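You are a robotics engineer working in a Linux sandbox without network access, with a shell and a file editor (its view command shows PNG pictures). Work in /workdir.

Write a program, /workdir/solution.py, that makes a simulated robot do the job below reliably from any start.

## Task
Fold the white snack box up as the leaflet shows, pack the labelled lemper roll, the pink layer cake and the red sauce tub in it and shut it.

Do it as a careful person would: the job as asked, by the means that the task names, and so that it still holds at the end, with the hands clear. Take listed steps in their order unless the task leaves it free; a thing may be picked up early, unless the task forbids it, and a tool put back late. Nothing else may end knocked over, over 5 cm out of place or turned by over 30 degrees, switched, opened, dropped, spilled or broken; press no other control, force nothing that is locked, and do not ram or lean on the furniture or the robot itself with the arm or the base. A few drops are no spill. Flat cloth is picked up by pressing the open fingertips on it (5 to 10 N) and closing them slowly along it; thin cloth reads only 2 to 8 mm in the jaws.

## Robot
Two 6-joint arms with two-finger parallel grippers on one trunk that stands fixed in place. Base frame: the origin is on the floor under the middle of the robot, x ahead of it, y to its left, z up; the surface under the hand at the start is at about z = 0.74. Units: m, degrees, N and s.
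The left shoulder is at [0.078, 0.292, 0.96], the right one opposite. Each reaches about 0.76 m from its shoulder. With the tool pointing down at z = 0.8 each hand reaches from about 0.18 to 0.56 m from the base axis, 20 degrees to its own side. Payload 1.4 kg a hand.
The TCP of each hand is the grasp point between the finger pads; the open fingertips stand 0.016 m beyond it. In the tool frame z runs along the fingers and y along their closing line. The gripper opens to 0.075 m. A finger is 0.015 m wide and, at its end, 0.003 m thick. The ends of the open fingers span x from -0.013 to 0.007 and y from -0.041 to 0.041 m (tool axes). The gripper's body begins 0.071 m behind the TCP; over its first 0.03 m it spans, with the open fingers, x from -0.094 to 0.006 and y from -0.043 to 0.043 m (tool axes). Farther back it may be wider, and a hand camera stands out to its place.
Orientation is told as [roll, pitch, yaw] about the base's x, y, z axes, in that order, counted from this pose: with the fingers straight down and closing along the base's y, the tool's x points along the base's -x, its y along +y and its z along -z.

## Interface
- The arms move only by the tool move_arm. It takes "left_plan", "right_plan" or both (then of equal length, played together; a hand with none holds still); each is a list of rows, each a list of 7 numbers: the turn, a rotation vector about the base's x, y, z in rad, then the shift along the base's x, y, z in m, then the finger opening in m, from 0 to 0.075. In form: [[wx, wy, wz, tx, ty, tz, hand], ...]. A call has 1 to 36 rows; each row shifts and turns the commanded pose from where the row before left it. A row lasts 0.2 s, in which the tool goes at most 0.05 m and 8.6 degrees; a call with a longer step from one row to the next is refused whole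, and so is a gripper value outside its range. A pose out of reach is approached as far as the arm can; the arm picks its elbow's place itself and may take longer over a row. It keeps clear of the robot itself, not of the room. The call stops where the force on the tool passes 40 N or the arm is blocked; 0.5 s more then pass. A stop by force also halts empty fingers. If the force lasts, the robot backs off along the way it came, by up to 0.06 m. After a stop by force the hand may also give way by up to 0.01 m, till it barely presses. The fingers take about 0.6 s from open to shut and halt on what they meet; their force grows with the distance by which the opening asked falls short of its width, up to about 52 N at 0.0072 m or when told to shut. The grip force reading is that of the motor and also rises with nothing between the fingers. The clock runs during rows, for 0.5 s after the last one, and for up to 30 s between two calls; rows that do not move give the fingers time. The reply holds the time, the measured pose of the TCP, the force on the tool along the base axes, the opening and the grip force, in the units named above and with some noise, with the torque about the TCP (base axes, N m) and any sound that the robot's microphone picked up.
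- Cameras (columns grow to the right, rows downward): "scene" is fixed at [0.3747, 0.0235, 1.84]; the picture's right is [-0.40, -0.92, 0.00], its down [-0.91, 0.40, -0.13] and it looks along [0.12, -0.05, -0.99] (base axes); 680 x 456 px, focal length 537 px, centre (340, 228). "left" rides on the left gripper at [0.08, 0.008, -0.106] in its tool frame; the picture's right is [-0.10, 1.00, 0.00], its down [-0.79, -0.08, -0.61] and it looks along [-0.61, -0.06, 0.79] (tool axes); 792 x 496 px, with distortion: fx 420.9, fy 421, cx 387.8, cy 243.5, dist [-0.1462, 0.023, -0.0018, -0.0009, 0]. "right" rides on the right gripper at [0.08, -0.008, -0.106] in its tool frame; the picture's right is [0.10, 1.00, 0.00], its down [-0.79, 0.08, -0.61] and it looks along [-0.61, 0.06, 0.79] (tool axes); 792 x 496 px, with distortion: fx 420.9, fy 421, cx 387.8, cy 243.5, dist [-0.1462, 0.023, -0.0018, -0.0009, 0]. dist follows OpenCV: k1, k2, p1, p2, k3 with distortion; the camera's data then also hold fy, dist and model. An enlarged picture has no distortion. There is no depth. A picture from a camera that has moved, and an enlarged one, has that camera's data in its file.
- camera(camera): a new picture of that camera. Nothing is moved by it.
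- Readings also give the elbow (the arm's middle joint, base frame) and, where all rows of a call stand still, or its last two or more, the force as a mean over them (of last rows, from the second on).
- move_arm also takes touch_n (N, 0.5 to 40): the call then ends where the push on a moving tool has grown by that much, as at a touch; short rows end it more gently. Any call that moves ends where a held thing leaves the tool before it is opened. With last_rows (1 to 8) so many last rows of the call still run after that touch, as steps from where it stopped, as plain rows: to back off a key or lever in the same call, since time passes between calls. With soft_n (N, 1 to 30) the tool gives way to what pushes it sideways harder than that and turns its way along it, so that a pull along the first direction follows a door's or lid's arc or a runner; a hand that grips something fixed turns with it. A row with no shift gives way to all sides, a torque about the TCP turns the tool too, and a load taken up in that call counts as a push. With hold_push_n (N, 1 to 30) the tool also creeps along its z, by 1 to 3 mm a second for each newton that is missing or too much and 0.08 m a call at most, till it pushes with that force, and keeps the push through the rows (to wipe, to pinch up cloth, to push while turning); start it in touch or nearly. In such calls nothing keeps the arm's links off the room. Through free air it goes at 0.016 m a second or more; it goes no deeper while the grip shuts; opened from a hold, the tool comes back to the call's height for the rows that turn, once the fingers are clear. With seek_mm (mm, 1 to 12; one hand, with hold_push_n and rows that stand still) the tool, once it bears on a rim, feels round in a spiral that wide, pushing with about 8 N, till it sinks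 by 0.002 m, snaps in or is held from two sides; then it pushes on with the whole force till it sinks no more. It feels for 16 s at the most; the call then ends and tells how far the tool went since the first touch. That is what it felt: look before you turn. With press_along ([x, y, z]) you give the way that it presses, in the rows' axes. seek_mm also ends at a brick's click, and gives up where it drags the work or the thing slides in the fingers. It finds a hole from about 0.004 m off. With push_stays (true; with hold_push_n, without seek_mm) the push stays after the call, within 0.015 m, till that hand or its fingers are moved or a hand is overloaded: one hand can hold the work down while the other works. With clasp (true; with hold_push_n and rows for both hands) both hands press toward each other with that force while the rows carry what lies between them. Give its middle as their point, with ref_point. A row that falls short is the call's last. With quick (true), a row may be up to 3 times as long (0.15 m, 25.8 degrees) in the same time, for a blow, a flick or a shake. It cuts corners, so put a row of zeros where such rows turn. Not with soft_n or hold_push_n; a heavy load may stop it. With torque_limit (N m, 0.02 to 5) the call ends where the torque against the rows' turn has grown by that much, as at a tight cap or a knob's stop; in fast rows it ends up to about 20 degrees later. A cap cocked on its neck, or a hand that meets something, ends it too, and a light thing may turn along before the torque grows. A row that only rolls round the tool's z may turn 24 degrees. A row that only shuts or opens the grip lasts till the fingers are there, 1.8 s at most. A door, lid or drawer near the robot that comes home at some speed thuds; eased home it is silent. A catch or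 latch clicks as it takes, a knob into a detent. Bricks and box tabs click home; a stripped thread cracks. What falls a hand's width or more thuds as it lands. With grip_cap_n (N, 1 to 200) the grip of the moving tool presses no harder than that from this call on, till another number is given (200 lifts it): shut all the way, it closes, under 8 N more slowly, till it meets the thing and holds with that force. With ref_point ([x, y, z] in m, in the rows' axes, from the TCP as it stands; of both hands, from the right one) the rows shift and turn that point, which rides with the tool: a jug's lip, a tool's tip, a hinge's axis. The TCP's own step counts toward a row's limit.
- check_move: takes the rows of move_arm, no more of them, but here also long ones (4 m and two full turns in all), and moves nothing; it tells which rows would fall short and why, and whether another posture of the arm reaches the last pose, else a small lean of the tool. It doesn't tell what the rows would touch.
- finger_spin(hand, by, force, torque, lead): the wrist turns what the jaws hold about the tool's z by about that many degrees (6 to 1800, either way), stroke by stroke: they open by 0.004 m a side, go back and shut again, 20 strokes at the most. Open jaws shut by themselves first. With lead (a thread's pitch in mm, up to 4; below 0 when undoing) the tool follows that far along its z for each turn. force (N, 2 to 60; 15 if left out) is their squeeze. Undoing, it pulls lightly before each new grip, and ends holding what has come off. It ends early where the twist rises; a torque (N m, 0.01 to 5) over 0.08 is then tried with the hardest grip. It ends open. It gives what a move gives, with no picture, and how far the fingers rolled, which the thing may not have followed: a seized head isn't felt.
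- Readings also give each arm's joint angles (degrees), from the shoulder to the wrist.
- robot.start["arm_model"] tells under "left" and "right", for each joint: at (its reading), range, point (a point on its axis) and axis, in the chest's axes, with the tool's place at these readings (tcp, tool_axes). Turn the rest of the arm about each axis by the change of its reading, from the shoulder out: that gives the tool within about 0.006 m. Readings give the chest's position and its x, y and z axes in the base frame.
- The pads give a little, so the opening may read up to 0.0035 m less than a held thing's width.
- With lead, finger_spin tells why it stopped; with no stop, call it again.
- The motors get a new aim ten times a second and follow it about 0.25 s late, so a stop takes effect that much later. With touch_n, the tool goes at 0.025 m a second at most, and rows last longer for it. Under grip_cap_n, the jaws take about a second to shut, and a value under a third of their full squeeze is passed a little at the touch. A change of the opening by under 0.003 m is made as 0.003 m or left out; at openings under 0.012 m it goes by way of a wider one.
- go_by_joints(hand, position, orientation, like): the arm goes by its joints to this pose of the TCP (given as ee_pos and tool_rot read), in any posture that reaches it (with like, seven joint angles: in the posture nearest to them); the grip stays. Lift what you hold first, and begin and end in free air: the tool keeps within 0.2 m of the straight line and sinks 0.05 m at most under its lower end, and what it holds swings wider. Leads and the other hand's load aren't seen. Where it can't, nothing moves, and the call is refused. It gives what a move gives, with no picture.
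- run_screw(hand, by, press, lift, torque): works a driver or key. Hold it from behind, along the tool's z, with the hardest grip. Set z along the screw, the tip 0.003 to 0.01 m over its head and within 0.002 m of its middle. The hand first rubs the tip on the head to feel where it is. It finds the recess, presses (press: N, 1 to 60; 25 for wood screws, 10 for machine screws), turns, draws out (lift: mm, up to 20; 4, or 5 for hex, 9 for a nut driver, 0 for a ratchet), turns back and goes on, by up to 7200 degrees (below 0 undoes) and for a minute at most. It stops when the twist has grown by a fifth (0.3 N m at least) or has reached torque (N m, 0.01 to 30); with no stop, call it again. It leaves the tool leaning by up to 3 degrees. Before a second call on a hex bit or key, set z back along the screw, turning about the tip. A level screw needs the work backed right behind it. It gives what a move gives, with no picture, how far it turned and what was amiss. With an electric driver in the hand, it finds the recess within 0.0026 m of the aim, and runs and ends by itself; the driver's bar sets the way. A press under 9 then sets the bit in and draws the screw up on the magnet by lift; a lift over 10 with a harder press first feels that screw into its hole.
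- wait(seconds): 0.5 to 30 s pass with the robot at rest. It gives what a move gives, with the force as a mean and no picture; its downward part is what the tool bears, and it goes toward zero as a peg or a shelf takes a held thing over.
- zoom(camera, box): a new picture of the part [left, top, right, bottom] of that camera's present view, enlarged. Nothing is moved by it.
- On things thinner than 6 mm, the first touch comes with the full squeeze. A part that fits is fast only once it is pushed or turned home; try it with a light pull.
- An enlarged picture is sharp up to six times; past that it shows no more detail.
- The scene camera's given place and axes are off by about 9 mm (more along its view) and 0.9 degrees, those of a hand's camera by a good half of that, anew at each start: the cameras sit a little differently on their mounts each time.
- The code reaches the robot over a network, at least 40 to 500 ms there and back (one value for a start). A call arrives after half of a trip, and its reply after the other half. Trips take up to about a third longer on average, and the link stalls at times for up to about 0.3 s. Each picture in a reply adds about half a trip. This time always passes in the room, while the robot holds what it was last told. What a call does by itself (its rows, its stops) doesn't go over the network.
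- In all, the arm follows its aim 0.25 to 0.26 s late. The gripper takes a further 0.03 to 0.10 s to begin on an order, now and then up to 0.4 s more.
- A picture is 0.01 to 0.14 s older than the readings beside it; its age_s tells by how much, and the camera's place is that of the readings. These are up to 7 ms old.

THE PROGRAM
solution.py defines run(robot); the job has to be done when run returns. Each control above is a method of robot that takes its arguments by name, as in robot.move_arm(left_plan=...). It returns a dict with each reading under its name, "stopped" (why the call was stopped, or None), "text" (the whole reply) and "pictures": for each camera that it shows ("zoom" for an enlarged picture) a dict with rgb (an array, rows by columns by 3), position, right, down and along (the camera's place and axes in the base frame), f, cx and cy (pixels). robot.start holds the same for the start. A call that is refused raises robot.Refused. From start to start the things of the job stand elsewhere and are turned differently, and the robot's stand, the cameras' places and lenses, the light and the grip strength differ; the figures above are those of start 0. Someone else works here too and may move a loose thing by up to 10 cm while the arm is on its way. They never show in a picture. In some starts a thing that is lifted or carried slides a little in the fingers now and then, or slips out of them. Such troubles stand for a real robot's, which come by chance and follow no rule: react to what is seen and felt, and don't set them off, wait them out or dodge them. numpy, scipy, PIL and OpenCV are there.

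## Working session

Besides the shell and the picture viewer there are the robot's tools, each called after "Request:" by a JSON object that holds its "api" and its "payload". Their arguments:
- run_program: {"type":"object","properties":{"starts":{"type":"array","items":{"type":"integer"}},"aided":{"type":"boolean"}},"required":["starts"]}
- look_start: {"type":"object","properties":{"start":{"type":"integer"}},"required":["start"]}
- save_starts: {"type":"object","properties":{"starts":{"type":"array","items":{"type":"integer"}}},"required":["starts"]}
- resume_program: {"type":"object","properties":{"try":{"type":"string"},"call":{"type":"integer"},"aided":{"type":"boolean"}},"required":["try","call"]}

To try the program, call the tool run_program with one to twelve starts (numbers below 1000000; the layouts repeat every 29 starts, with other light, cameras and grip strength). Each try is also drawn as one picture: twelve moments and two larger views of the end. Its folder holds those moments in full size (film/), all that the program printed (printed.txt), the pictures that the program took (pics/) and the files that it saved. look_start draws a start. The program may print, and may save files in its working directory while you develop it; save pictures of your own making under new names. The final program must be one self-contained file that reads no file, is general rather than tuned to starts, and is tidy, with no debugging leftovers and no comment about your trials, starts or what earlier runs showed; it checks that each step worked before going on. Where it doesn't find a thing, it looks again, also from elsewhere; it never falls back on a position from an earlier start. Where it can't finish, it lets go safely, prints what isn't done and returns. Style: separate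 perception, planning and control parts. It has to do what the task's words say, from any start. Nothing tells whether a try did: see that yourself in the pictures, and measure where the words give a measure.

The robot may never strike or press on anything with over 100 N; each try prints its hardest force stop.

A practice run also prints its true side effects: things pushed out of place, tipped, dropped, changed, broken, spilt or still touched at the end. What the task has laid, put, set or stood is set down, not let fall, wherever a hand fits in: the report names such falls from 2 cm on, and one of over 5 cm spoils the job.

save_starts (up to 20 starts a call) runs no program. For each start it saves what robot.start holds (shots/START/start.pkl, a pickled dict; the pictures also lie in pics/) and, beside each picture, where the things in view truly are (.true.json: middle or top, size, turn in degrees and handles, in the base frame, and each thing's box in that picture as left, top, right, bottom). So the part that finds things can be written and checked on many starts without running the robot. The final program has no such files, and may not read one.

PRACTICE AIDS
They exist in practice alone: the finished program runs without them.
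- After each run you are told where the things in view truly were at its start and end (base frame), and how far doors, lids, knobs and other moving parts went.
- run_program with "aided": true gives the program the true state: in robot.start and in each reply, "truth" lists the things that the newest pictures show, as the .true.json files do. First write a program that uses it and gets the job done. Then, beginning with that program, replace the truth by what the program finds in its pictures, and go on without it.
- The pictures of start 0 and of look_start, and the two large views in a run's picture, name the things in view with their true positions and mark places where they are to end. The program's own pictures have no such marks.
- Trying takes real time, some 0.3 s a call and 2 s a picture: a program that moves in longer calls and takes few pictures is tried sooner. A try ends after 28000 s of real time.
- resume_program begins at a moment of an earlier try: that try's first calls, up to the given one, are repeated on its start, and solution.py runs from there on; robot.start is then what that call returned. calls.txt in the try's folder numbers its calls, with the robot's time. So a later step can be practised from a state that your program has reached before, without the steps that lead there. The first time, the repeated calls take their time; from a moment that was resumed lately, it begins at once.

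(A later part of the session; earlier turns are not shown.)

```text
truly, at the end (base frame, m): white snack box middle [0.424, 0.008, 0.741], turned -86.0 degrees; white snack box left wall top middle [0.418, 0.103, 0.806], turned to 91.8 degrees (shut 90.0, open 0.0); white snack box right wall top middle [0.429, -0.087, 0.807], turned to 87.9 degrees (shut 90.0, open 0.0); white snack box right front ear middle [0.395, -0.09, 0.773], turned to 89.5 degrees (shut 90.0, open 0.0); white snack box left outer wall middle [0.418, 0.106, 0.774], turned to 89.6 degrees (shut 90.0, open 0.0); white snack box right outer wall middle [0.43, -0.091, 0.774], turned to 89.6 degrees (shut 90.0, open 0.0); white snack box left inner wall middle [0.418, 0.099, 0.774], turned to 87.6 degrees (shut 90.0, open 0.0); white snack box right inner wall middle [0.429, -0.084, 0.775], turned to 91.5 degrees (shut 90.0, open 0.0); white snack box left lid wing middle [0.419, 0.093, 0.78], turned to 92.3 degrees (shut 90.0, open 0.0); white snack box right lid wing middle [0.429, -0.078, 0.78], turned to 92.1 degrees (shut 90.0, open 0.0); white snack box front wall middle [0.362, 0.004, 0.774], turned to 89.2 degrees (shut 90.0, open 0.0); white snack box tuck flap middle [0.365, 0.004, 0.773], turned to 88.6 degrees (shut 90.0, open 0.0); white snack box lid middle [0.424, 0.008, 0.804], turned to 91.0 degrees (shut 90.0, open 0.0)
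truly, parts that move: white snack box right back ear turns from 90 (shut) to 0 (open) degrees: 0 at the start, -1.5 to 119.3 on the way, 89.5 at the end; white snack box right wall top turns from 90 (shut) to 0 (open) degrees: -0 at the start, -0 to 90.3 on the way, 87.9 at the end; white snack box right outer wall turns from 90 (shut) to 0 (open) degrees: -0 at the start, -0 to 90.3 on the way, 89.6 at the end; white snack box right inner wall turns from 90 (shut) to 0 (open) degrees: -0 at the start, -0.1 to 112.5 on the way, 91.5 at the end; white snack box right lid wing turns from 90 (shut) to 0 (open) degrees: 0 at the start, 0 to 172 on the way, 92.1 at the end; white snack box back wall turns from 90 (shut) to 0 (open) degrees: -0 at the start, -0 to 138.8 on the way, 91.2 at the end; white snack box right front ear turns from 90 (shut) to 0 (open) degrees: -0 at the start, -0 to 91.3 on the way, 89.5 at the end; white snack box front wall turns from 90 (shut) to 0 (open) degrees: 0 at the start, -4.5 to 117.2 on the way, 89.2 at the end
The box is folded, packed and shut.

start 218: the program ran to its end; ended at 691 s after 354 calls; force stops 0; side effects: none; picture: runs/109_start218/film.png
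truly, at the start (base frame, m): white snack box middle [0.445, -0.114, 0.741], turned -71.0 degrees; labelled lemper roll middle [0.416, 0.283, 0.757], turned 18.0 degrees; white snack box inside top [0.449, -0.113, 0.743], turned -71.0 degrees; pink layer cake middle [0.549, 0.203, 0.751], turned 162.0 degrees; red sauce tub middle [0.404, -0.402, 0.753], turned 171.0 degrees; white snack box left inner wall middle [0.38, 0.077, 0.741], turned to 0.0 degrees (shut 90.0, open 0.0); white snack box left wall top middle [0.391, 0.044, 0.741], turned to 0.0 degrees (shut 90.0, open 0.0); white snack box left outer wall middle [0.403, 0.01, 0.741], turned to 0.0 degrees (shut 90.0, open 0.0); white snack box left front ear middle [0.318, -0.028, 0.741], turned to -0.0 degrees (shut 90.0, open 0.0); white snack box front wall middle [0.356, -0.144, 0.741], turned to 0.0 degrees (shut 90.0, open 0.0); white snack box left back ear middle [0.493, 0.032, 0.741], turned to 0.0 degrees (shut 90.0, open 0.0); white snack box right front ear middle [0.397, -0.26, 0.741], turned to -0.0 degrees (shut 90.0, open 0.0); white snack box right outer wall middle [0.487, -0.238, 0.741], turned to 0.0 degrees (shut 90.0, open 0.0); white snack box left lid wing middle [0.586, 0.051, 0.741], turned to 0.0 degrees (shut 90.0, open 0.0); white snack box right wall top middle [0.499, -0.272, 0.741], turned to 0.0 degrees (shut 90.0, open 0.0); white snack box back wall middle [0.534, -0.084, 0.741], turned to -0.0 degrees (shut 90.0, open 0.0)
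truly, at the end (base frame, m): white snack box middle [0.431, 0.015, 0.741], turned -86.0 degrees; white snack box left wall top middle [0.424, 0.109, 0.807], turned to 87.8 degrees (shut 90.0, open 0.0); white snack box left front ear middle [0.389, 0.107, 0.773], turned to 89.5 degrees (shut 90.0, open 0.0); white snack box left outer wall middle [0.423, 0.113, 0.774], turned to 89.6 degrees (shut 90.0, open 0.0); white snack box left inner wall middle [0.424, 0.106, 0.775], turned to 91.6 degrees (shut 90.0, open 0.0); white snack box left lid wing middle [0.425, 0.101, 0.78], turned to 89.9 degrees (shut 90.0, open 0.0); white snack box right wall top middle [0.438, -0.08, 0.807], turned to 89.8 degrees (shut 90.0, open 0.0); white snack box right lid wing middle [0.437, -0.071, 0.78], turned to 91.7 degrees (shut 90.0, open 0.0); white snack box right outer wall middle [0.438, -0.084, 0.774], turned to 89.6 degrees (shut 90.0, open 0.0); white snack box right inner wall middle [0.437, -0.077, 0.775], turned to 89.6 degrees (shut 90.0, open 0.0); white snack box lid middle [0.431, 0.015, 0.804], turned to 91.0 degrees (shut 90.0, open 0.0); white snack box front wall middle [0.369, 0.01, 0.774], turned to 89.2 degrees (shut 90.0, open 0.0); white snack box tuck flap middle [0.372, 0.01, 0.773], turned to 88.6 degrees (shut 90.0, open 0.0)
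truly, parts that move: white snack box left inner wall turns from 90 (shut) to 0 (open) degrees: 0 at the start, -0.1 to 118.1 on the way, 91.6 at the end; white snack box left wall top turns from 90 (shut) to 0 (open) degrees: 0 at the start, 0 to 90.2 on the way, 87.8 at the end; white snack box left outer wall turns from 90 (shut) to 0 (open) degrees: 0 at the start, 0 to 90.3 on the way, 89.6 at the end; white snack box left front ear turns from 90 (shut) to 0 (open) degrees: -0 at the start, -0 to 91.5 on the way, 89.5 at the end; white snack box front wall turns from 90 (shut) to 0 (open) degrees: 0 at the start, -4 to 117.3 on the way, 89.2 at the end; white snack box left back ear turns from 90 (shut) to 0 (open) degrees: 0 at the start, -1.5 to 116.4 on the way, 89.6 at the end; white snack box right front ear turns from 90 (shut) to 0 (open) degrees: -0 at the start, -0.6 to 91.8 on the way, 89.5 at the end; white snack box right outer wall turns from 90 (shut) to 0 (open) degrees: 0 at the start, -1.8 to 90.2 on the way, 89.6 at the end
Trying again: the lemper roll is not where it was.
The box is folded, packed and shut.

start 219: the program ran to its end; ended at 737 s after 412 calls; force stops 1, the hardest at 40 N; side effects: none; picture: runs/109_start219/film.png
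truly, at the start (base frame, m): white snack box middle [0.476, -0.036, 0.741], turned 35.0 degrees; labelled lemper roll middle [0.491, 0.357, 0.757], turned 178.0 degrees; white snack box inside top [0.473, -0.033, 0.743], turned 35.0 degrees; pink layer cake middle [0.54, 0.252, 0.751], turned 40.0 degrees; red sauce tub middle [0.473, -0.343, 0.753], turned -113.0 degrees; white snack box left wall top middle [0.339, -0.131, 0.741], turned to -0.0 degrees (shut 90.0, open 0.0); white snack box left inner wall middle [0.31, -0.152, 0.741], turned to -0.0 degrees (shut 90.0, open 0.0); white snack box left outer wall middle [0.368, -0.111, 0.741], turned to -0.0 degrees (shut 90.0, open 0.0); white snack box left back ear middle [0.322, -0.03, 0.741], turned to 0.0 degrees (shut 90.0, open 0.0); white snack box tuck flap middle [0.318, 0.19, 0.741], turned to -0.0 degrees (shut 90.0, open 0.0); white snack box left front ear middle [0.428, -0.182, 0.741], turned to -0.0 degrees (shut 90.0, open 0.0); white snack box lid middle [0.369, 0.117, 0.741], turned to -0.0 degrees (shut 90.0, open 0.0); white snack box left lid wing middle [0.277, 0.054, 0.741], turned to 0.0 degrees (shut 90.0, open 0.0); white snack box back wall middle [0.422, 0.041, 0.741], turned to -0.0 degrees (shut 90.0, open 0.0); white snack box right lid wing middle [0.46, 0.181, 0.741], turned to 0.0 degrees (shut 90.0, open 0.0); white snack box front wall middle [0.529, -0.113, 0.741], turned to 0.0 degrees (shut 90.0, open 0.0)
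truly, at the end (base frame, m): white snack box middle [0.404, 0.056, 0.741], turned -90.0 degrees; labelled lemper roll middle [0.408, 0.075, 0.76], turned 176.0 degrees; white snack box inside top [0.408, 0.056, 0.743], turned -90.0 degrees; pink layer cake middle [0.369, 0.078, 0.754], turned -3.0 degrees; red sauce tub middle [0.404, 0.006, 0.756], turned 136.0 degrees; white snack box left wall top middle [0.404, 0.151, 0.807], turned to 88.3 degrees (shut 90.0, open 0.0); white snack box left lid wing middle [0.435, 0.142, 0.864], turned to 91.0 degrees (shut 90.0, open 0.0); white snack box left outer wall middle [0.404, 0.154, 0.774], turned to 89.6 degrees (shut 90.0, open 0.0); white snack box left inner wall middle [0.404, 0.147, 0.775], turned to 91.0 degrees (shut 90.0, open 0.0); white snack box tuck flap middle [0.424, 0.056, 0.927], turned to 81.7 degrees (shut 90.0, open 0.0); white snack box front wall middle [0.342, 0.056, 0.774], turned to 89.5 degrees (shut 90.0, open 0.0); white snack box lid middle [0.46, 0.056, 0.866], turned to 6.7 degrees (shut 90.0, open 0.0); white snack box right wall top middle [0.404, -0.04, 0.807], turned to 88.2 degrees (shut 90.0, open 0.0); white snack box right lid wing middle [0.436, -0.034, 0.864], turned to 83.7 degrees (shut 90.0, open 0.0); white snack box back wall middle [0.466, 0.056, 0.774], turned to 89.5 degrees (shut 90.0, open 0.0); white snack box right outer wall middle [0.404, -0.043, 0.774], turned to 89.6 degrees (shut 90.0, open 0.0)
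truly, parts that move: white snack box left wall top turns from 90 (shut) to 0 (open) degrees: -0 at the start, -0.1 to 91.1 on the way, 88.3 at the end; white snack box left inner wall turns from 90 (shut) to 0 (open) degrees: -0 at the start, -0 to 110.7 on the way, 91 at the end; white snack box left outer wall turns from 90 (shut) to 0 (open) degrees: -0 at the start, -0 to 90.4 on the way, 89.6 at the end; white snack box left back ear turns from 90 (shut) to 0 (open) degrees: 0 at the start, -1.4 to 117.4 on the way, 89.5 at the end; white snack box tuck flap turns from 90 (shut) to 0 (open) degrees: -0 at the start, -0 to 140.9 on the way, 81.7 at the end; white snack box left front ear turns from 90 (shut) to 0 (open) degrees: -0 at the start, -0 to 91.9 on the way, 89.5 at the end; white snack box lid turns from 90 (shut) to 0 (open) degrees: -0 at the start, -4.4 to 25.1 on the way, 6.7 at the end; white snack box left lid wing turns from 90 (shut) to 0 (open) degrees: 0 at the start, 0 to 172 on the way, 91 at the end
Trying again: the layer cake is not in the fingers.
Trying again: the lid does not go down.
Trying again: the box is not to be seen.
Trying again: the box is not to be seen.
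Trying again: the box is not to be seen.
Gave up: the box is not to be seen. Not done: shut the lid.

start 220: the program ran to its end; ended at 706 s after 349 calls; force stops 0; side effects: none; picture: runs/109_start220/film.png
truly, at the start (base frame, m): white snack box middle [0.577, -0.238, 0.741], turned 130.0 degrees; labelled lemper roll middle [0.681, 0.054, 0.757], turned 83.0 degrees; white snack box inside top [0.574, -0.24, 0.743], turned 130.0 degrees; pink layer cake middle [0.43, 0.071, 0.751], turned -123.0 degrees; red sauce tub middle [0.403, -0.547, 0.753], turned -168.0 degrees; white snack box right lid wing middle [0.362, -0.273, 0.741], turned to 0.0 degrees (shut 90.0, open 0.0); white snack box lid middle [0.434, -0.358, 0.741], turned to -0.0 degrees (shut 90.0, open 0.0); white snack box right back ear middle [0.427, -0.203, 0.741], turned to 0.0 degrees (shut 90.0, open 0.0); white snack box tuck flap middle [0.366, -0.415, 0.741], turned to -0.0 degrees (shut 90.0, open 0.0); white snack box back wall middle [0.505, -0.298, 0.741], turned to -0.0 degrees (shut 90.0, open 0.0); white snack box right outer wall middle [0.493, -0.137, 0.741], turned to 0.0 degrees (shut 90.0, open 0.0); white snack box right wall top middle [0.47, -0.11, 0.741], turned to 0.0 degrees (shut 90.0, open 0.0); white snack box right inner wall middle [0.447, -0.083, 0.741], turned to 0.0 degrees (shut 90.0, open 0.0); white snack box left lid wing middle [0.505, -0.443, 0.741], turned to 0.0 degrees (shut 90.0, open 0.0); white snack box left back ear middle [0.585, -0.391, 0.741], turned to 0.0 degrees (shut 90.0, open 0.0); white snack box right front ear middle [0.569, -0.084, 0.741], turned to -0.0 degrees (shut 90.0, open 0.0)
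truly, at the end (base frame, m): white snack box middle [0.433, -0.002, 0.741], turned -89.0 degrees; white snack box left wall top middle [0.431, 0.093, 0.807], turned to 87.4 degrees (shut 90.0, open 0.0); white snack box left front ear middle [0.397, 0.093, 0.773], turned to 89.5 degrees (shut 90.0, open 0.0); white snack box left outer wall middle [0.431, 0.097, 0.774], turned to 89.6 degrees (shut 90.0, open 0.0); white snack box right front ear middle [0.401, -0.098, 0.773], turned to 89.5 degrees (shut 90.0, open 0.0); white snack box left inner wall middle [0.432, 0.09, 0.775], turned to 92.0 degrees (shut 90.0, open 0.0); white snack box right wall top middle [0.436, -0.097, 0.807], turned to 88.4 degrees (shut 90.0, open 0.0); white snack box left lid wing middle [0.432, 0.085, 0.78], turned to 91.3 degrees (shut 90.0, open 0.0); white snack box right outer wall middle [0.436, -0.1, 0.774], turned to 89.6 degrees (shut 90.0, open 0.0); white snack box right inner wall middle [0.435, -0.093, 0.775], turned to 90.9 degrees (shut 90.0, open 0.0); white snack box right lid wing middle [0.436, -0.088, 0.78], turned to 91.7 degrees (shut 90.0, open 0.0); white snack box front wall middle [0.372, -0.003, 0.774], turned to 89.2 degrees (shut 90.0, open 0.0); white snack box tuck flap middle [0.375, -0.003, 0.773], turned to 88.6 degrees (shut 90.0, open 0.0); white snack box lid middle [0.434, -0.002, 0.804], turned to 91.1 degrees (shut 90.0, open 0.0)
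truly, parts that move: white snack box right lid wing turns from 90 (shut) to 0 (open) degrees: 0 at the start, 0 to 172 on the way, 91.7 at the end; white snack box lid turns from 90 (shut) to 0 (open) degrees: -0 at the start, -4.6 to 91.1 on the way, 91.1 at the end; white snack box right back ear turns from 90 (shut) to 0 (open) degrees: 0 at the start, 0 to 118.8 on the way, 89.5 at the end; white snack box tuck flap turns from 90 (shut) to 0 (open) degrees: -0 at the start, -0 to 133.9 on the way, 88.6 at the end; white snack box back wall turns from 90 (shut) to 0 (open) degrees: -0 at the start, -0 to 139.1 on the way, 91.2 at the end; white snack box right outer wall turns from 90 (shut) to 0 (open) degrees: 0 at the start, 0 to 90.4 on the way, 89.6 at the end; white snack box right wall top turns from 90 (shut) to 0 (open) degrees: 0 at the start, 0 to 90.8 on the way, 88.4 at the end; white snack box right inner wall turns from 90 (shut) to 0 (open) degrees: 0 at the start, 0 to 110.7 on the way, 90.9 at the end
The box is folded, packed and shut.

start 221: the program ran to its end; ended at 748 s after 366 calls; force stops 1, the hardest at 40 N; side effects: none; picture: runs/109_start221/film.png
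truly, at the start (base frame, m): white snack box middle [0.503, -0.262, 0.741], turned -8.0 degrees; labelled lemper roll middle [0.655, 0.149, 0.757], turned -122.0 degrees; white snack box inside top [0.503, -0.258, 0.743], turned -8.0 degrees; pink layer cake middle [0.425, 0.073, 0.751], turned -149.0 degrees; red sauce tub middle [0.441, -0.605, 0.753], turned -19.0 degrees; white snack box left inner wall middle [0.302, -0.233, 0.741], turned to 0.0 degrees (shut 90.0, open 0.0); white snack box left wall top middle [0.337, -0.238, 0.741], turned to 0.0 degrees (shut 90.0, open 0.0); white snack box left outer wall middle [0.373, -0.243, 0.741], turned to 0.0 degrees (shut 90.0, open 0.0); white snack box left front ear middle [0.368, -0.336, 0.741], turned to -0.0 degrees (shut 90.0, open 0.0); white snack box left back ear middle [0.394, -0.153, 0.741], turned to 0.0 degrees (shut 90.0, open 0.0); white snack box front wall middle [0.489, -0.354, 0.741], turned to 0.0 degrees (shut 90.0, open 0.0); white snack box left lid wing middle [0.419, -0.061, 0.741], turned to 0.0 degrees (shut 90.0, open 0.0); white snack box back wall middle [0.516, -0.168, 0.741], turned to -0.0 degrees (shut 90.0, open 0.0); white snack box lid middle [0.529, -0.077, 0.741], turned to -0.0 degrees (shut 90.0, open 0.0); white snack box right front ear middle [0.611, -0.371, 0.741], turned to -0.0 degrees (shut 90.0, open 0.0); white snack box right outer wall middle [0.632, -0.28, 0.741], turned to 0.0 degrees (shut 90.0, open 0.0)
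truly, at the end (base frame, m): white snack box middle [0.428, -0.001, 0.741], turned -88.0 degrees; white snack box left wall top middle [0.424, 0.094, 0.807], turned to 88.5 degrees (shut 90.0, open 0.0); white snack box right wall top middle [0.431, -0.096, 0.807], turned to 89.5 degrees (shut 90.0, open 0.0); white snack box left front ear middle [0.39, 0.093, 0.773], turned to 89.5 degrees (shut 90.0, open 0.0); white snack box left outer wall middle [0.424, 0.098, 0.774], turned to 89.6 degrees (shut 90.0, open 0.0); white snack box right outer wall middle [0.431, -0.099, 0.774], turned to 89.6 degrees (shut 90.0, open 0.0); white snack box left inner wall middle [0.424, 0.09, 0.775], turned to 90.9 degrees (shut 90.0, open 0.0); white snack box left lid wing middle [0.425, 0.085, 0.78], turned to 91.8 degrees (shut 90.0, open 0.0); white snack box right inner wall middle [0.431, -0.092, 0.775], turned to 89.9 degrees (shut 90.0, open 0.0); white snack box right lid wing middle [0.431, -0.087, 0.78], turned to 92.7 degrees (shut 90.0, open 0.0); white snack box front wall middle [0.366, -0.003, 0.774], turned to 89.2 degrees (shut 90.0, open 0.0); white snack box tuck flap middle [0.369, -0.003, 0.773], turned to 88.6 degrees (shut 90.0, open 0.0)
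truly, parts that move: white snack box left inner wall turns from 90 (shut) to 0 (open) degrees: 0 at the start, 0 to 112.2 on the way, 90.9 at the end; white snack box left wall top turns from 90 (shut) to 0 (open) degrees: 0 at the start, 0 to 90.4 on the way, 88.5 at the end; white snack box left outer wall turns from 90 (shut) to 0 (open) degrees: 0 at the start, -1.8 to 90.4 on the way, 89.6 at the end; white snack box left front ear turns from 90 (shut) to 0 (open) degrees: -0 at the start, -0 to 91.3 on the way, 89.5 at the end; white snack box left back ear turns from 90 (shut) to 0 (open) degrees: 0 at the start, -1.2 to 116.9 on the way, 89.6 at the end; white snack box front wall turns from 90 (shut) to 0 (open) degrees: 0 at the start, -4.5 to 117.1 on the way, 89.2 at the end; white snack box left lid wing turns from 90 (shut) to 0 (open) degrees: 0 at the start, 0 to 172 on the way, 91.8 at the end; white snack box back wall turns from 90 (shut) to 0 (open) degrees: -0 at the start, -0 to 138.9 on the way, 91.2 at the end
The box is folded, packed and shut.

start 222: the program ran to its end; ended at 725 s after 340 calls; force stops 1, the hardest at 40 N; side effects: none; picture: runs/109_start222/film.png
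truly, at the start (base frame, m): white snack box middle [0.418, 0.006, 0.741], turned -142.0 degrees; labelled lemper roll middle [0.371, 0.224, 0.757], turned -58.0 degrees; white snack box inside top [0.42, 0.003, 0.743], turned -142.0 degrees; pink layer cake middle [0.586, 0.263, 0.751], turned 23.0 degrees; red sauce tub middle [0.553, -0.323, 0.753], turned 121.0 degrees; white snack box front wall middle [0.36, 0.08, 0.741], turned to 0.0 degrees (shut 90.0, open 0.0); white snack box left front ear middle [0.458, 0.154, 0.741], turned to -0.0 degrees (shut 90.0, open 0.0); white snack box right inner wall middle [0.258, -0.118, 0.741], turned to -0.0 degrees (shut 90.0, open 0.0); white snack box right wall top middle [0.286, -0.097, 0.741], turned to -0.0 degrees (shut 90.0, open 0.0); white snack box right outer wall middle [0.315, -0.075, 0.741], turned to -0.0 degrees (shut 90.0, open 0.0); white snack box left outer wall middle [0.521, 0.086, 0.741], turned to 0.0 degrees (shut 90.0, open 0.0); white snack box right front ear middle [0.264, 0.004, 0.741], turned to -0.0 degrees (shut 90.0, open 0.0); white snack box left wall top middle [0.55, 0.108, 0.741], turned to 0.0 degrees (shut 90.0, open 0.0); white snack box right back ear middle [0.378, -0.143, 0.741], turned to 0.0 degrees (shut 90.0, open 0.0); white snack box left inner wall middle [0.578, 0.13, 0.741], turned to 0.0 degrees (shut 90.0, open 0.0); white snack box back wall middle [0.476, -0.069, 0.741], turned to -0.0 degrees (shut 90.0, open 0.0)
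truly, at the end (base frame, m): white snack box middle [0.439, -0.002, 0.741], turned -89.0 degrees; white snack box left wall top middle [0.436, 0.093, 0.807], turned to 88.0 degrees (shut 90.0, open 0.0); white snack box left front ear middle [0.402, 0.092, 0.773], turned to 89.5 degrees (shut 90.0, open 0.0); white snack box right front ear middle [0.406, -0.098, 0.773], turned to 89.5 degrees (shut 90.0, open 0.0); white snack box right wall top middle [0.441, -0.098, 0.807], turned to 88.0 degrees (shut 90.0, open 0.0); white snack box left outer wall middle [0.436, 0.096, 0.774], turned to 89.6 degrees (shut 90.0, open 0.0); white snack box left inner wall middle [0.437, 0.089, 0.775], turned to 91.4 degrees (shut 90.0, open 0.0); white snack box right outer wall middle [0.441, -0.101, 0.774], turned to 89.6 degrees (shut 90.0, open 0.0); white snack box left lid wing middle [0.437, 0.084, 0.78], turned to 91.6 degrees (shut 90.0, open 0.0); white snack box right inner wall middle [0.441, -0.094, 0.775], turned to 91.3 degrees (shut 90.0, open 0.0); white snack box right lid wing middle [0.441, -0.089, 0.78], turned to 92.0 degrees (shut 90.0, open 0.0); white snack box front wall middle [0.377, -0.004, 0.774], turned to 89.2 degrees (shut 90.0, open 0.0)
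truly, parts that move: white snack box front wall turns from 90 (shut) to 0 (open) degrees: 0 at the start, -4.8 to 117.2 on the way, 89.2 at the end; white snack box left front ear turns from 90 (shut) to 0 (open) degrees: -0 at the start, -0.1 to 91.3 on the way, 89.5 at the end; white snack box right inner wall turns from 90 (shut) to 0 (open) degrees: -0 at the start, -0.1 to 118.1 on the way, 91.3 at the end; white snack box right wall top turns from 90 (shut) to 0 (open) degrees: -0 at the start, -0.1 to 90.5 on the way, 88 at the end; white snack box right outer wall turns from 90 (shut) to 0 (open) degrees: -0 at the start, -0 to 90.3 on the way, 89.6 at the end; white snack box left outer wall turns from 90 (shut) to 0 (open) degrees: 0 at the start, -1.8 to 89.9 on the way, 89.6 at the end; white snack box right front ear turns from 90 (shut) to 0 (open) degrees: -0 at the start, -0 to 91.3 on the way, 89.5 at the end; white snack box left wall top turns from 90 (shut) to 0 (open) degrees: 0 at the start, 0 to 91.2 on the way, 88 at the end
The box is folded, packed and shut.

start 223: the program ran to its end; ended at 649 s after 330 calls; force stops 0; side effects: none; picture: runs/109_start223/film.png
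truly, at the start (base frame, m): white snack box middle [0.429, -0.056, 0.741], turned -113.0 degrees; labelled lemper roll middle [0.552, 0.339, 0.757], turned 153.0 degrees; white snack box inside top [0.433, -0.057, 0.743], turned -113.0 degrees; pink layer cake middle [0.463, 0.274, 0.751], turned 41.0 degrees; red sauce tub middle [0.489, -0.52, 0.753], turned -9.0 degrees; white snack box right front ear middle [0.296, -0.132, 0.741], turned to -0.0 degrees (shut 90.0, open 0.0); white snack box right outer wall middle [0.378, -0.176, 0.741], turned to 0.0 degrees (shut 90.0, open 0.0); white snack box front wall middle [0.343, -0.019, 0.741], turned to 0.0 degrees (shut 90.0, open 0.0); white snack box right wall top middle [0.363, -0.209, 0.741], turned to 0.0 degrees (shut 90.0, open 0.0); white snack box right inner wall middle [0.35, -0.242, 0.741], turned to 0.0 degrees (shut 90.0, open 0.0); white snack box left front ear middle [0.392, 0.093, 0.741], turned to -0.0 degrees (shut 90.0, open 0.0); white snack box right back ear middle [0.466, -0.205, 0.741], turned to 0.0 degrees (shut 90.0, open 0.0); white snack box back wall middle [0.516, -0.093, 0.741], turned to -0.0 degrees (shut 90.0, open 0.0); white snack box left outer wall middle [0.48, 0.065, 0.741], turned to 0.0 degrees (shut 90.0, open 0.0); white snack box left wall top middle [0.494, 0.098, 0.741], turned to 0.0 degrees (shut 90.0, open 0.0); white snack box left inner wall middle [0.508, 0.13, 0.741], turned to 0.0 degrees (shut 90.0, open 0.0)
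truly, at the end (base frame, m): white snack box middle [0.426, 0.005, 0.741], turned -87.0 degrees; white snack box left wall top middle [0.422, 0.101, 0.807], turned to 87.2 degrees (shut 90.0, open 0.0); white snack box left front ear middle [0.388, 0.099, 0.773], turned to 89.5 degrees (shut 90.0, open 0.0); white snack box left outer wall middle [0.422, 0.104, 0.774], turned to 89.6 degrees (shut 90.0, open 0.0); white snack box left inner wall middle [0.422, 0.097, 0.775], turned to 92.2 degrees (shut 90.0, open 0.0); white snack box left lid wing middle [0.423, 0.092, 0.78], turned to 91.2 degrees (shut 90.0, open 0.0); white snack box right front ear middle [0.396, -0.091, 0.773], turned to 89.5 degrees (shut 90.0, open 0.0); white snack box right wall top middle [0.431, -0.09, 0.807], turned to 88.7 degrees (shut 90.0, open 0.0); white snack box right outer wall middle [0.431, -0.093, 0.774], turned to 89.6 degrees (shut 90.0, open 0.0); white snack box right inner wall middle [0.43, -0.086, 0.775], turned to 90.7 degrees (shut 90.0, open 0.0); white snack box right lid wing middle [0.431, -0.081, 0.78], turned to 90.9 degrees (shut 90.0, open 0.0); white snack box front wall middle [0.365, 0.003, 0.774], turned to 89.2 degrees (shut 90.0, open 0.0); white snack box tuck flap middle [0.368, 0.003, 0.773], turned to 88.6 degrees (shut 90.0, open 0.0); white snack box lid middle [0.427, 0.005, 0.804], turned to 91.0 degrees (shut 90.0, open 0.0)
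truly, parts that move: white snack box right front ear turns from 90 (shut) to 0 (open) degrees: -0 at the start, -0 to 91.7 on the way, 89.5 at the end; white snack box right outer wall turns from 90 (shut) to 0 (open) degrees: 0 at the start, 0 to 90.3 on the way, 89.6 at the end; white snack box front wall turns from 90 (shut) to 0 (open) degrees: 0 at the start, -6 to 116.6 on the way, 89.2 at the end; white snack box right wall top turns from 90 (shut) to 0 (open) degrees: 0 at the start, 0 to 91 on the way, 88.7 at the end; white snack box right inner wall turns from 90 (shut) to 0 (open) degrees: 0 at the start, 0 to 110.9 on the way, 90.7 at the end; white snack box left front ear turns from 90 (shut) to 0 (open) degrees: -0 at the start, -0.2 to 91.5 on the way, 89.5 at the end; white snack box right back ear turns from 90 (shut) to 0 (open) degrees: 0 at the start, -0.9 to 119.4 on the way, 89.5 at the end; white snack box back wall turns from 90 (shut) to 0 (open) degrees: -0 at the start, -0 to 139.1 on the way, 91.2 at the end
The box is folded, packed and shut.
```

```bash
cd /workdir
cp /tmp/solution109.py dev/solution109.py; d=runs/109_start219; ls $d/pics | grep png | tail -52 | tr '\n' ' ' | sed 's/.png//g'; echo; tail -92 $d/calls.txt | head -50 | awk '{printf "%s:%s:%s ", $1,$2,substr($4,1,2)}'
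```

```text
324_left 329_zoom 331_zoom 337_zoom 338_zoom 339_zoom 340_zoom 343_right 345_right 350_zoom 352_zoom 358_zoom 359_zoom 360_zoom 361_zoom 363_zoom 367_zoom 375_zoom 386_zoom 391_zoom 393_left 402_zoom 403_scene 404_zoom 405_zoom 406_scene 407_left 408_right 411_scene 412_left 413_right 418_zoom 419_scene 420_left 421_right 424_scene 425_left 426_right 431_zoom 432_scene 433_left 434_right 437_scene 438_left 439_right 444_zoom 445_scene 446_left 447_right 450_scene 451_left 452_right 
321:560.3:mo 322:560.4:zo 323:561.9:mo 324:563.7:mo 325:565.9:mo 326:566.0:zo 327:570.0:mo 328:571.2:mo 329:574.5:mo 330:577.9:mo 331:583.2:mo 332:586.6:mo 333:586.7:zo 334:595.1:mo 335:596.7:mo 336:602.1:mo 337:605.3:mo 338:608.3:mo 339:615.5:mo 340:617.0:mo 341:619.8:mo 342:622.8:mo 343:622.9:zo 344:630.5:mo 345:636.0:mo 346:639.0:mo 347:642.0:mo 348:642.1:zo 349:649.1:mo 350:649.2:ca 351:653.4:mo 352:654.8:mo 353:657.8:mo 354:661.2:mo 355:663.6:mo 356:666.6:mo 357:670.3:mo 358:670.4:zo 359:670.6:ca 360:670.8:zo 361:671.0:zo 362:671.2:ca 363:671.5:ca 364:671.8:ca 365:674.6:mo 366:676.9:mo 367:677.0:ca 368:677.3:ca 369:677.5:ca 370:680.3:mo 
```

View /workdir/runs/109_start219/film.png

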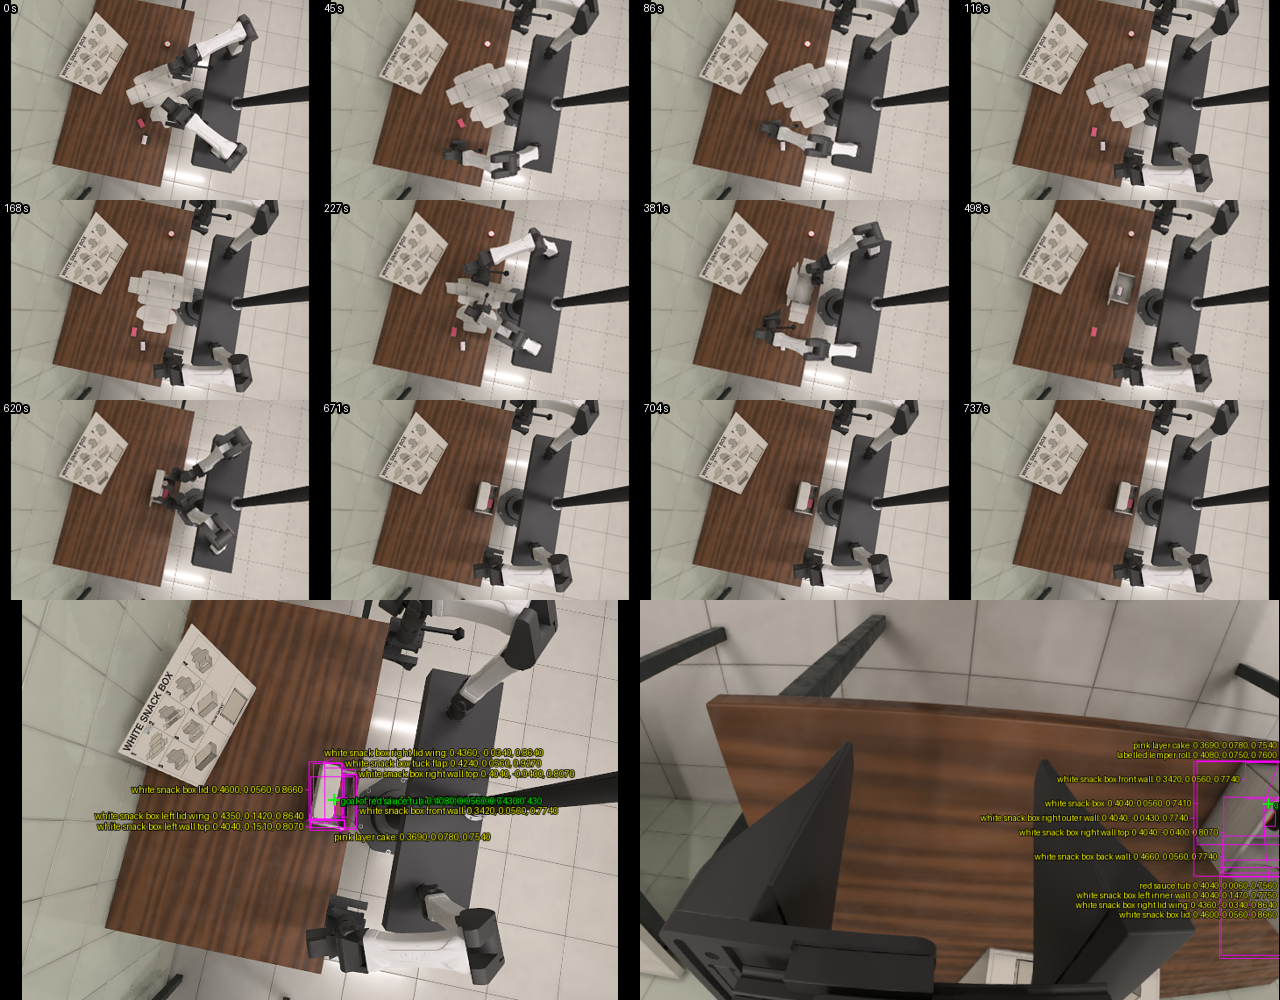

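```bash
cd /workdir; ls src; wc -l src/*; cat runs/109_start219/printed.txt | tail -30; cmp solution.py /tmp/solution109.py && echo same
```

```text
a_math.py
b_model.py
c_vision.py
d_plan.py
e_control.py
f_senses.py
g_job.py
   162 src/a_math.py
   247 src/b_model.py
   528 src/c_vision.py
   737 src/d_plan.py
   170 src/e_control.py
   105 src/f_senses.py
   658 src/g_job.py
  2607 total
Trying again: the layer cake is not in the fingers.
Trying again: the lid does not go down.
Trying again: the box is not to be seen.
Trying again: the box is not to be seen.
Trying again: the box is not to be seen.
Gave up: the box is not to be seen. Not done: shut the lid.
same
```

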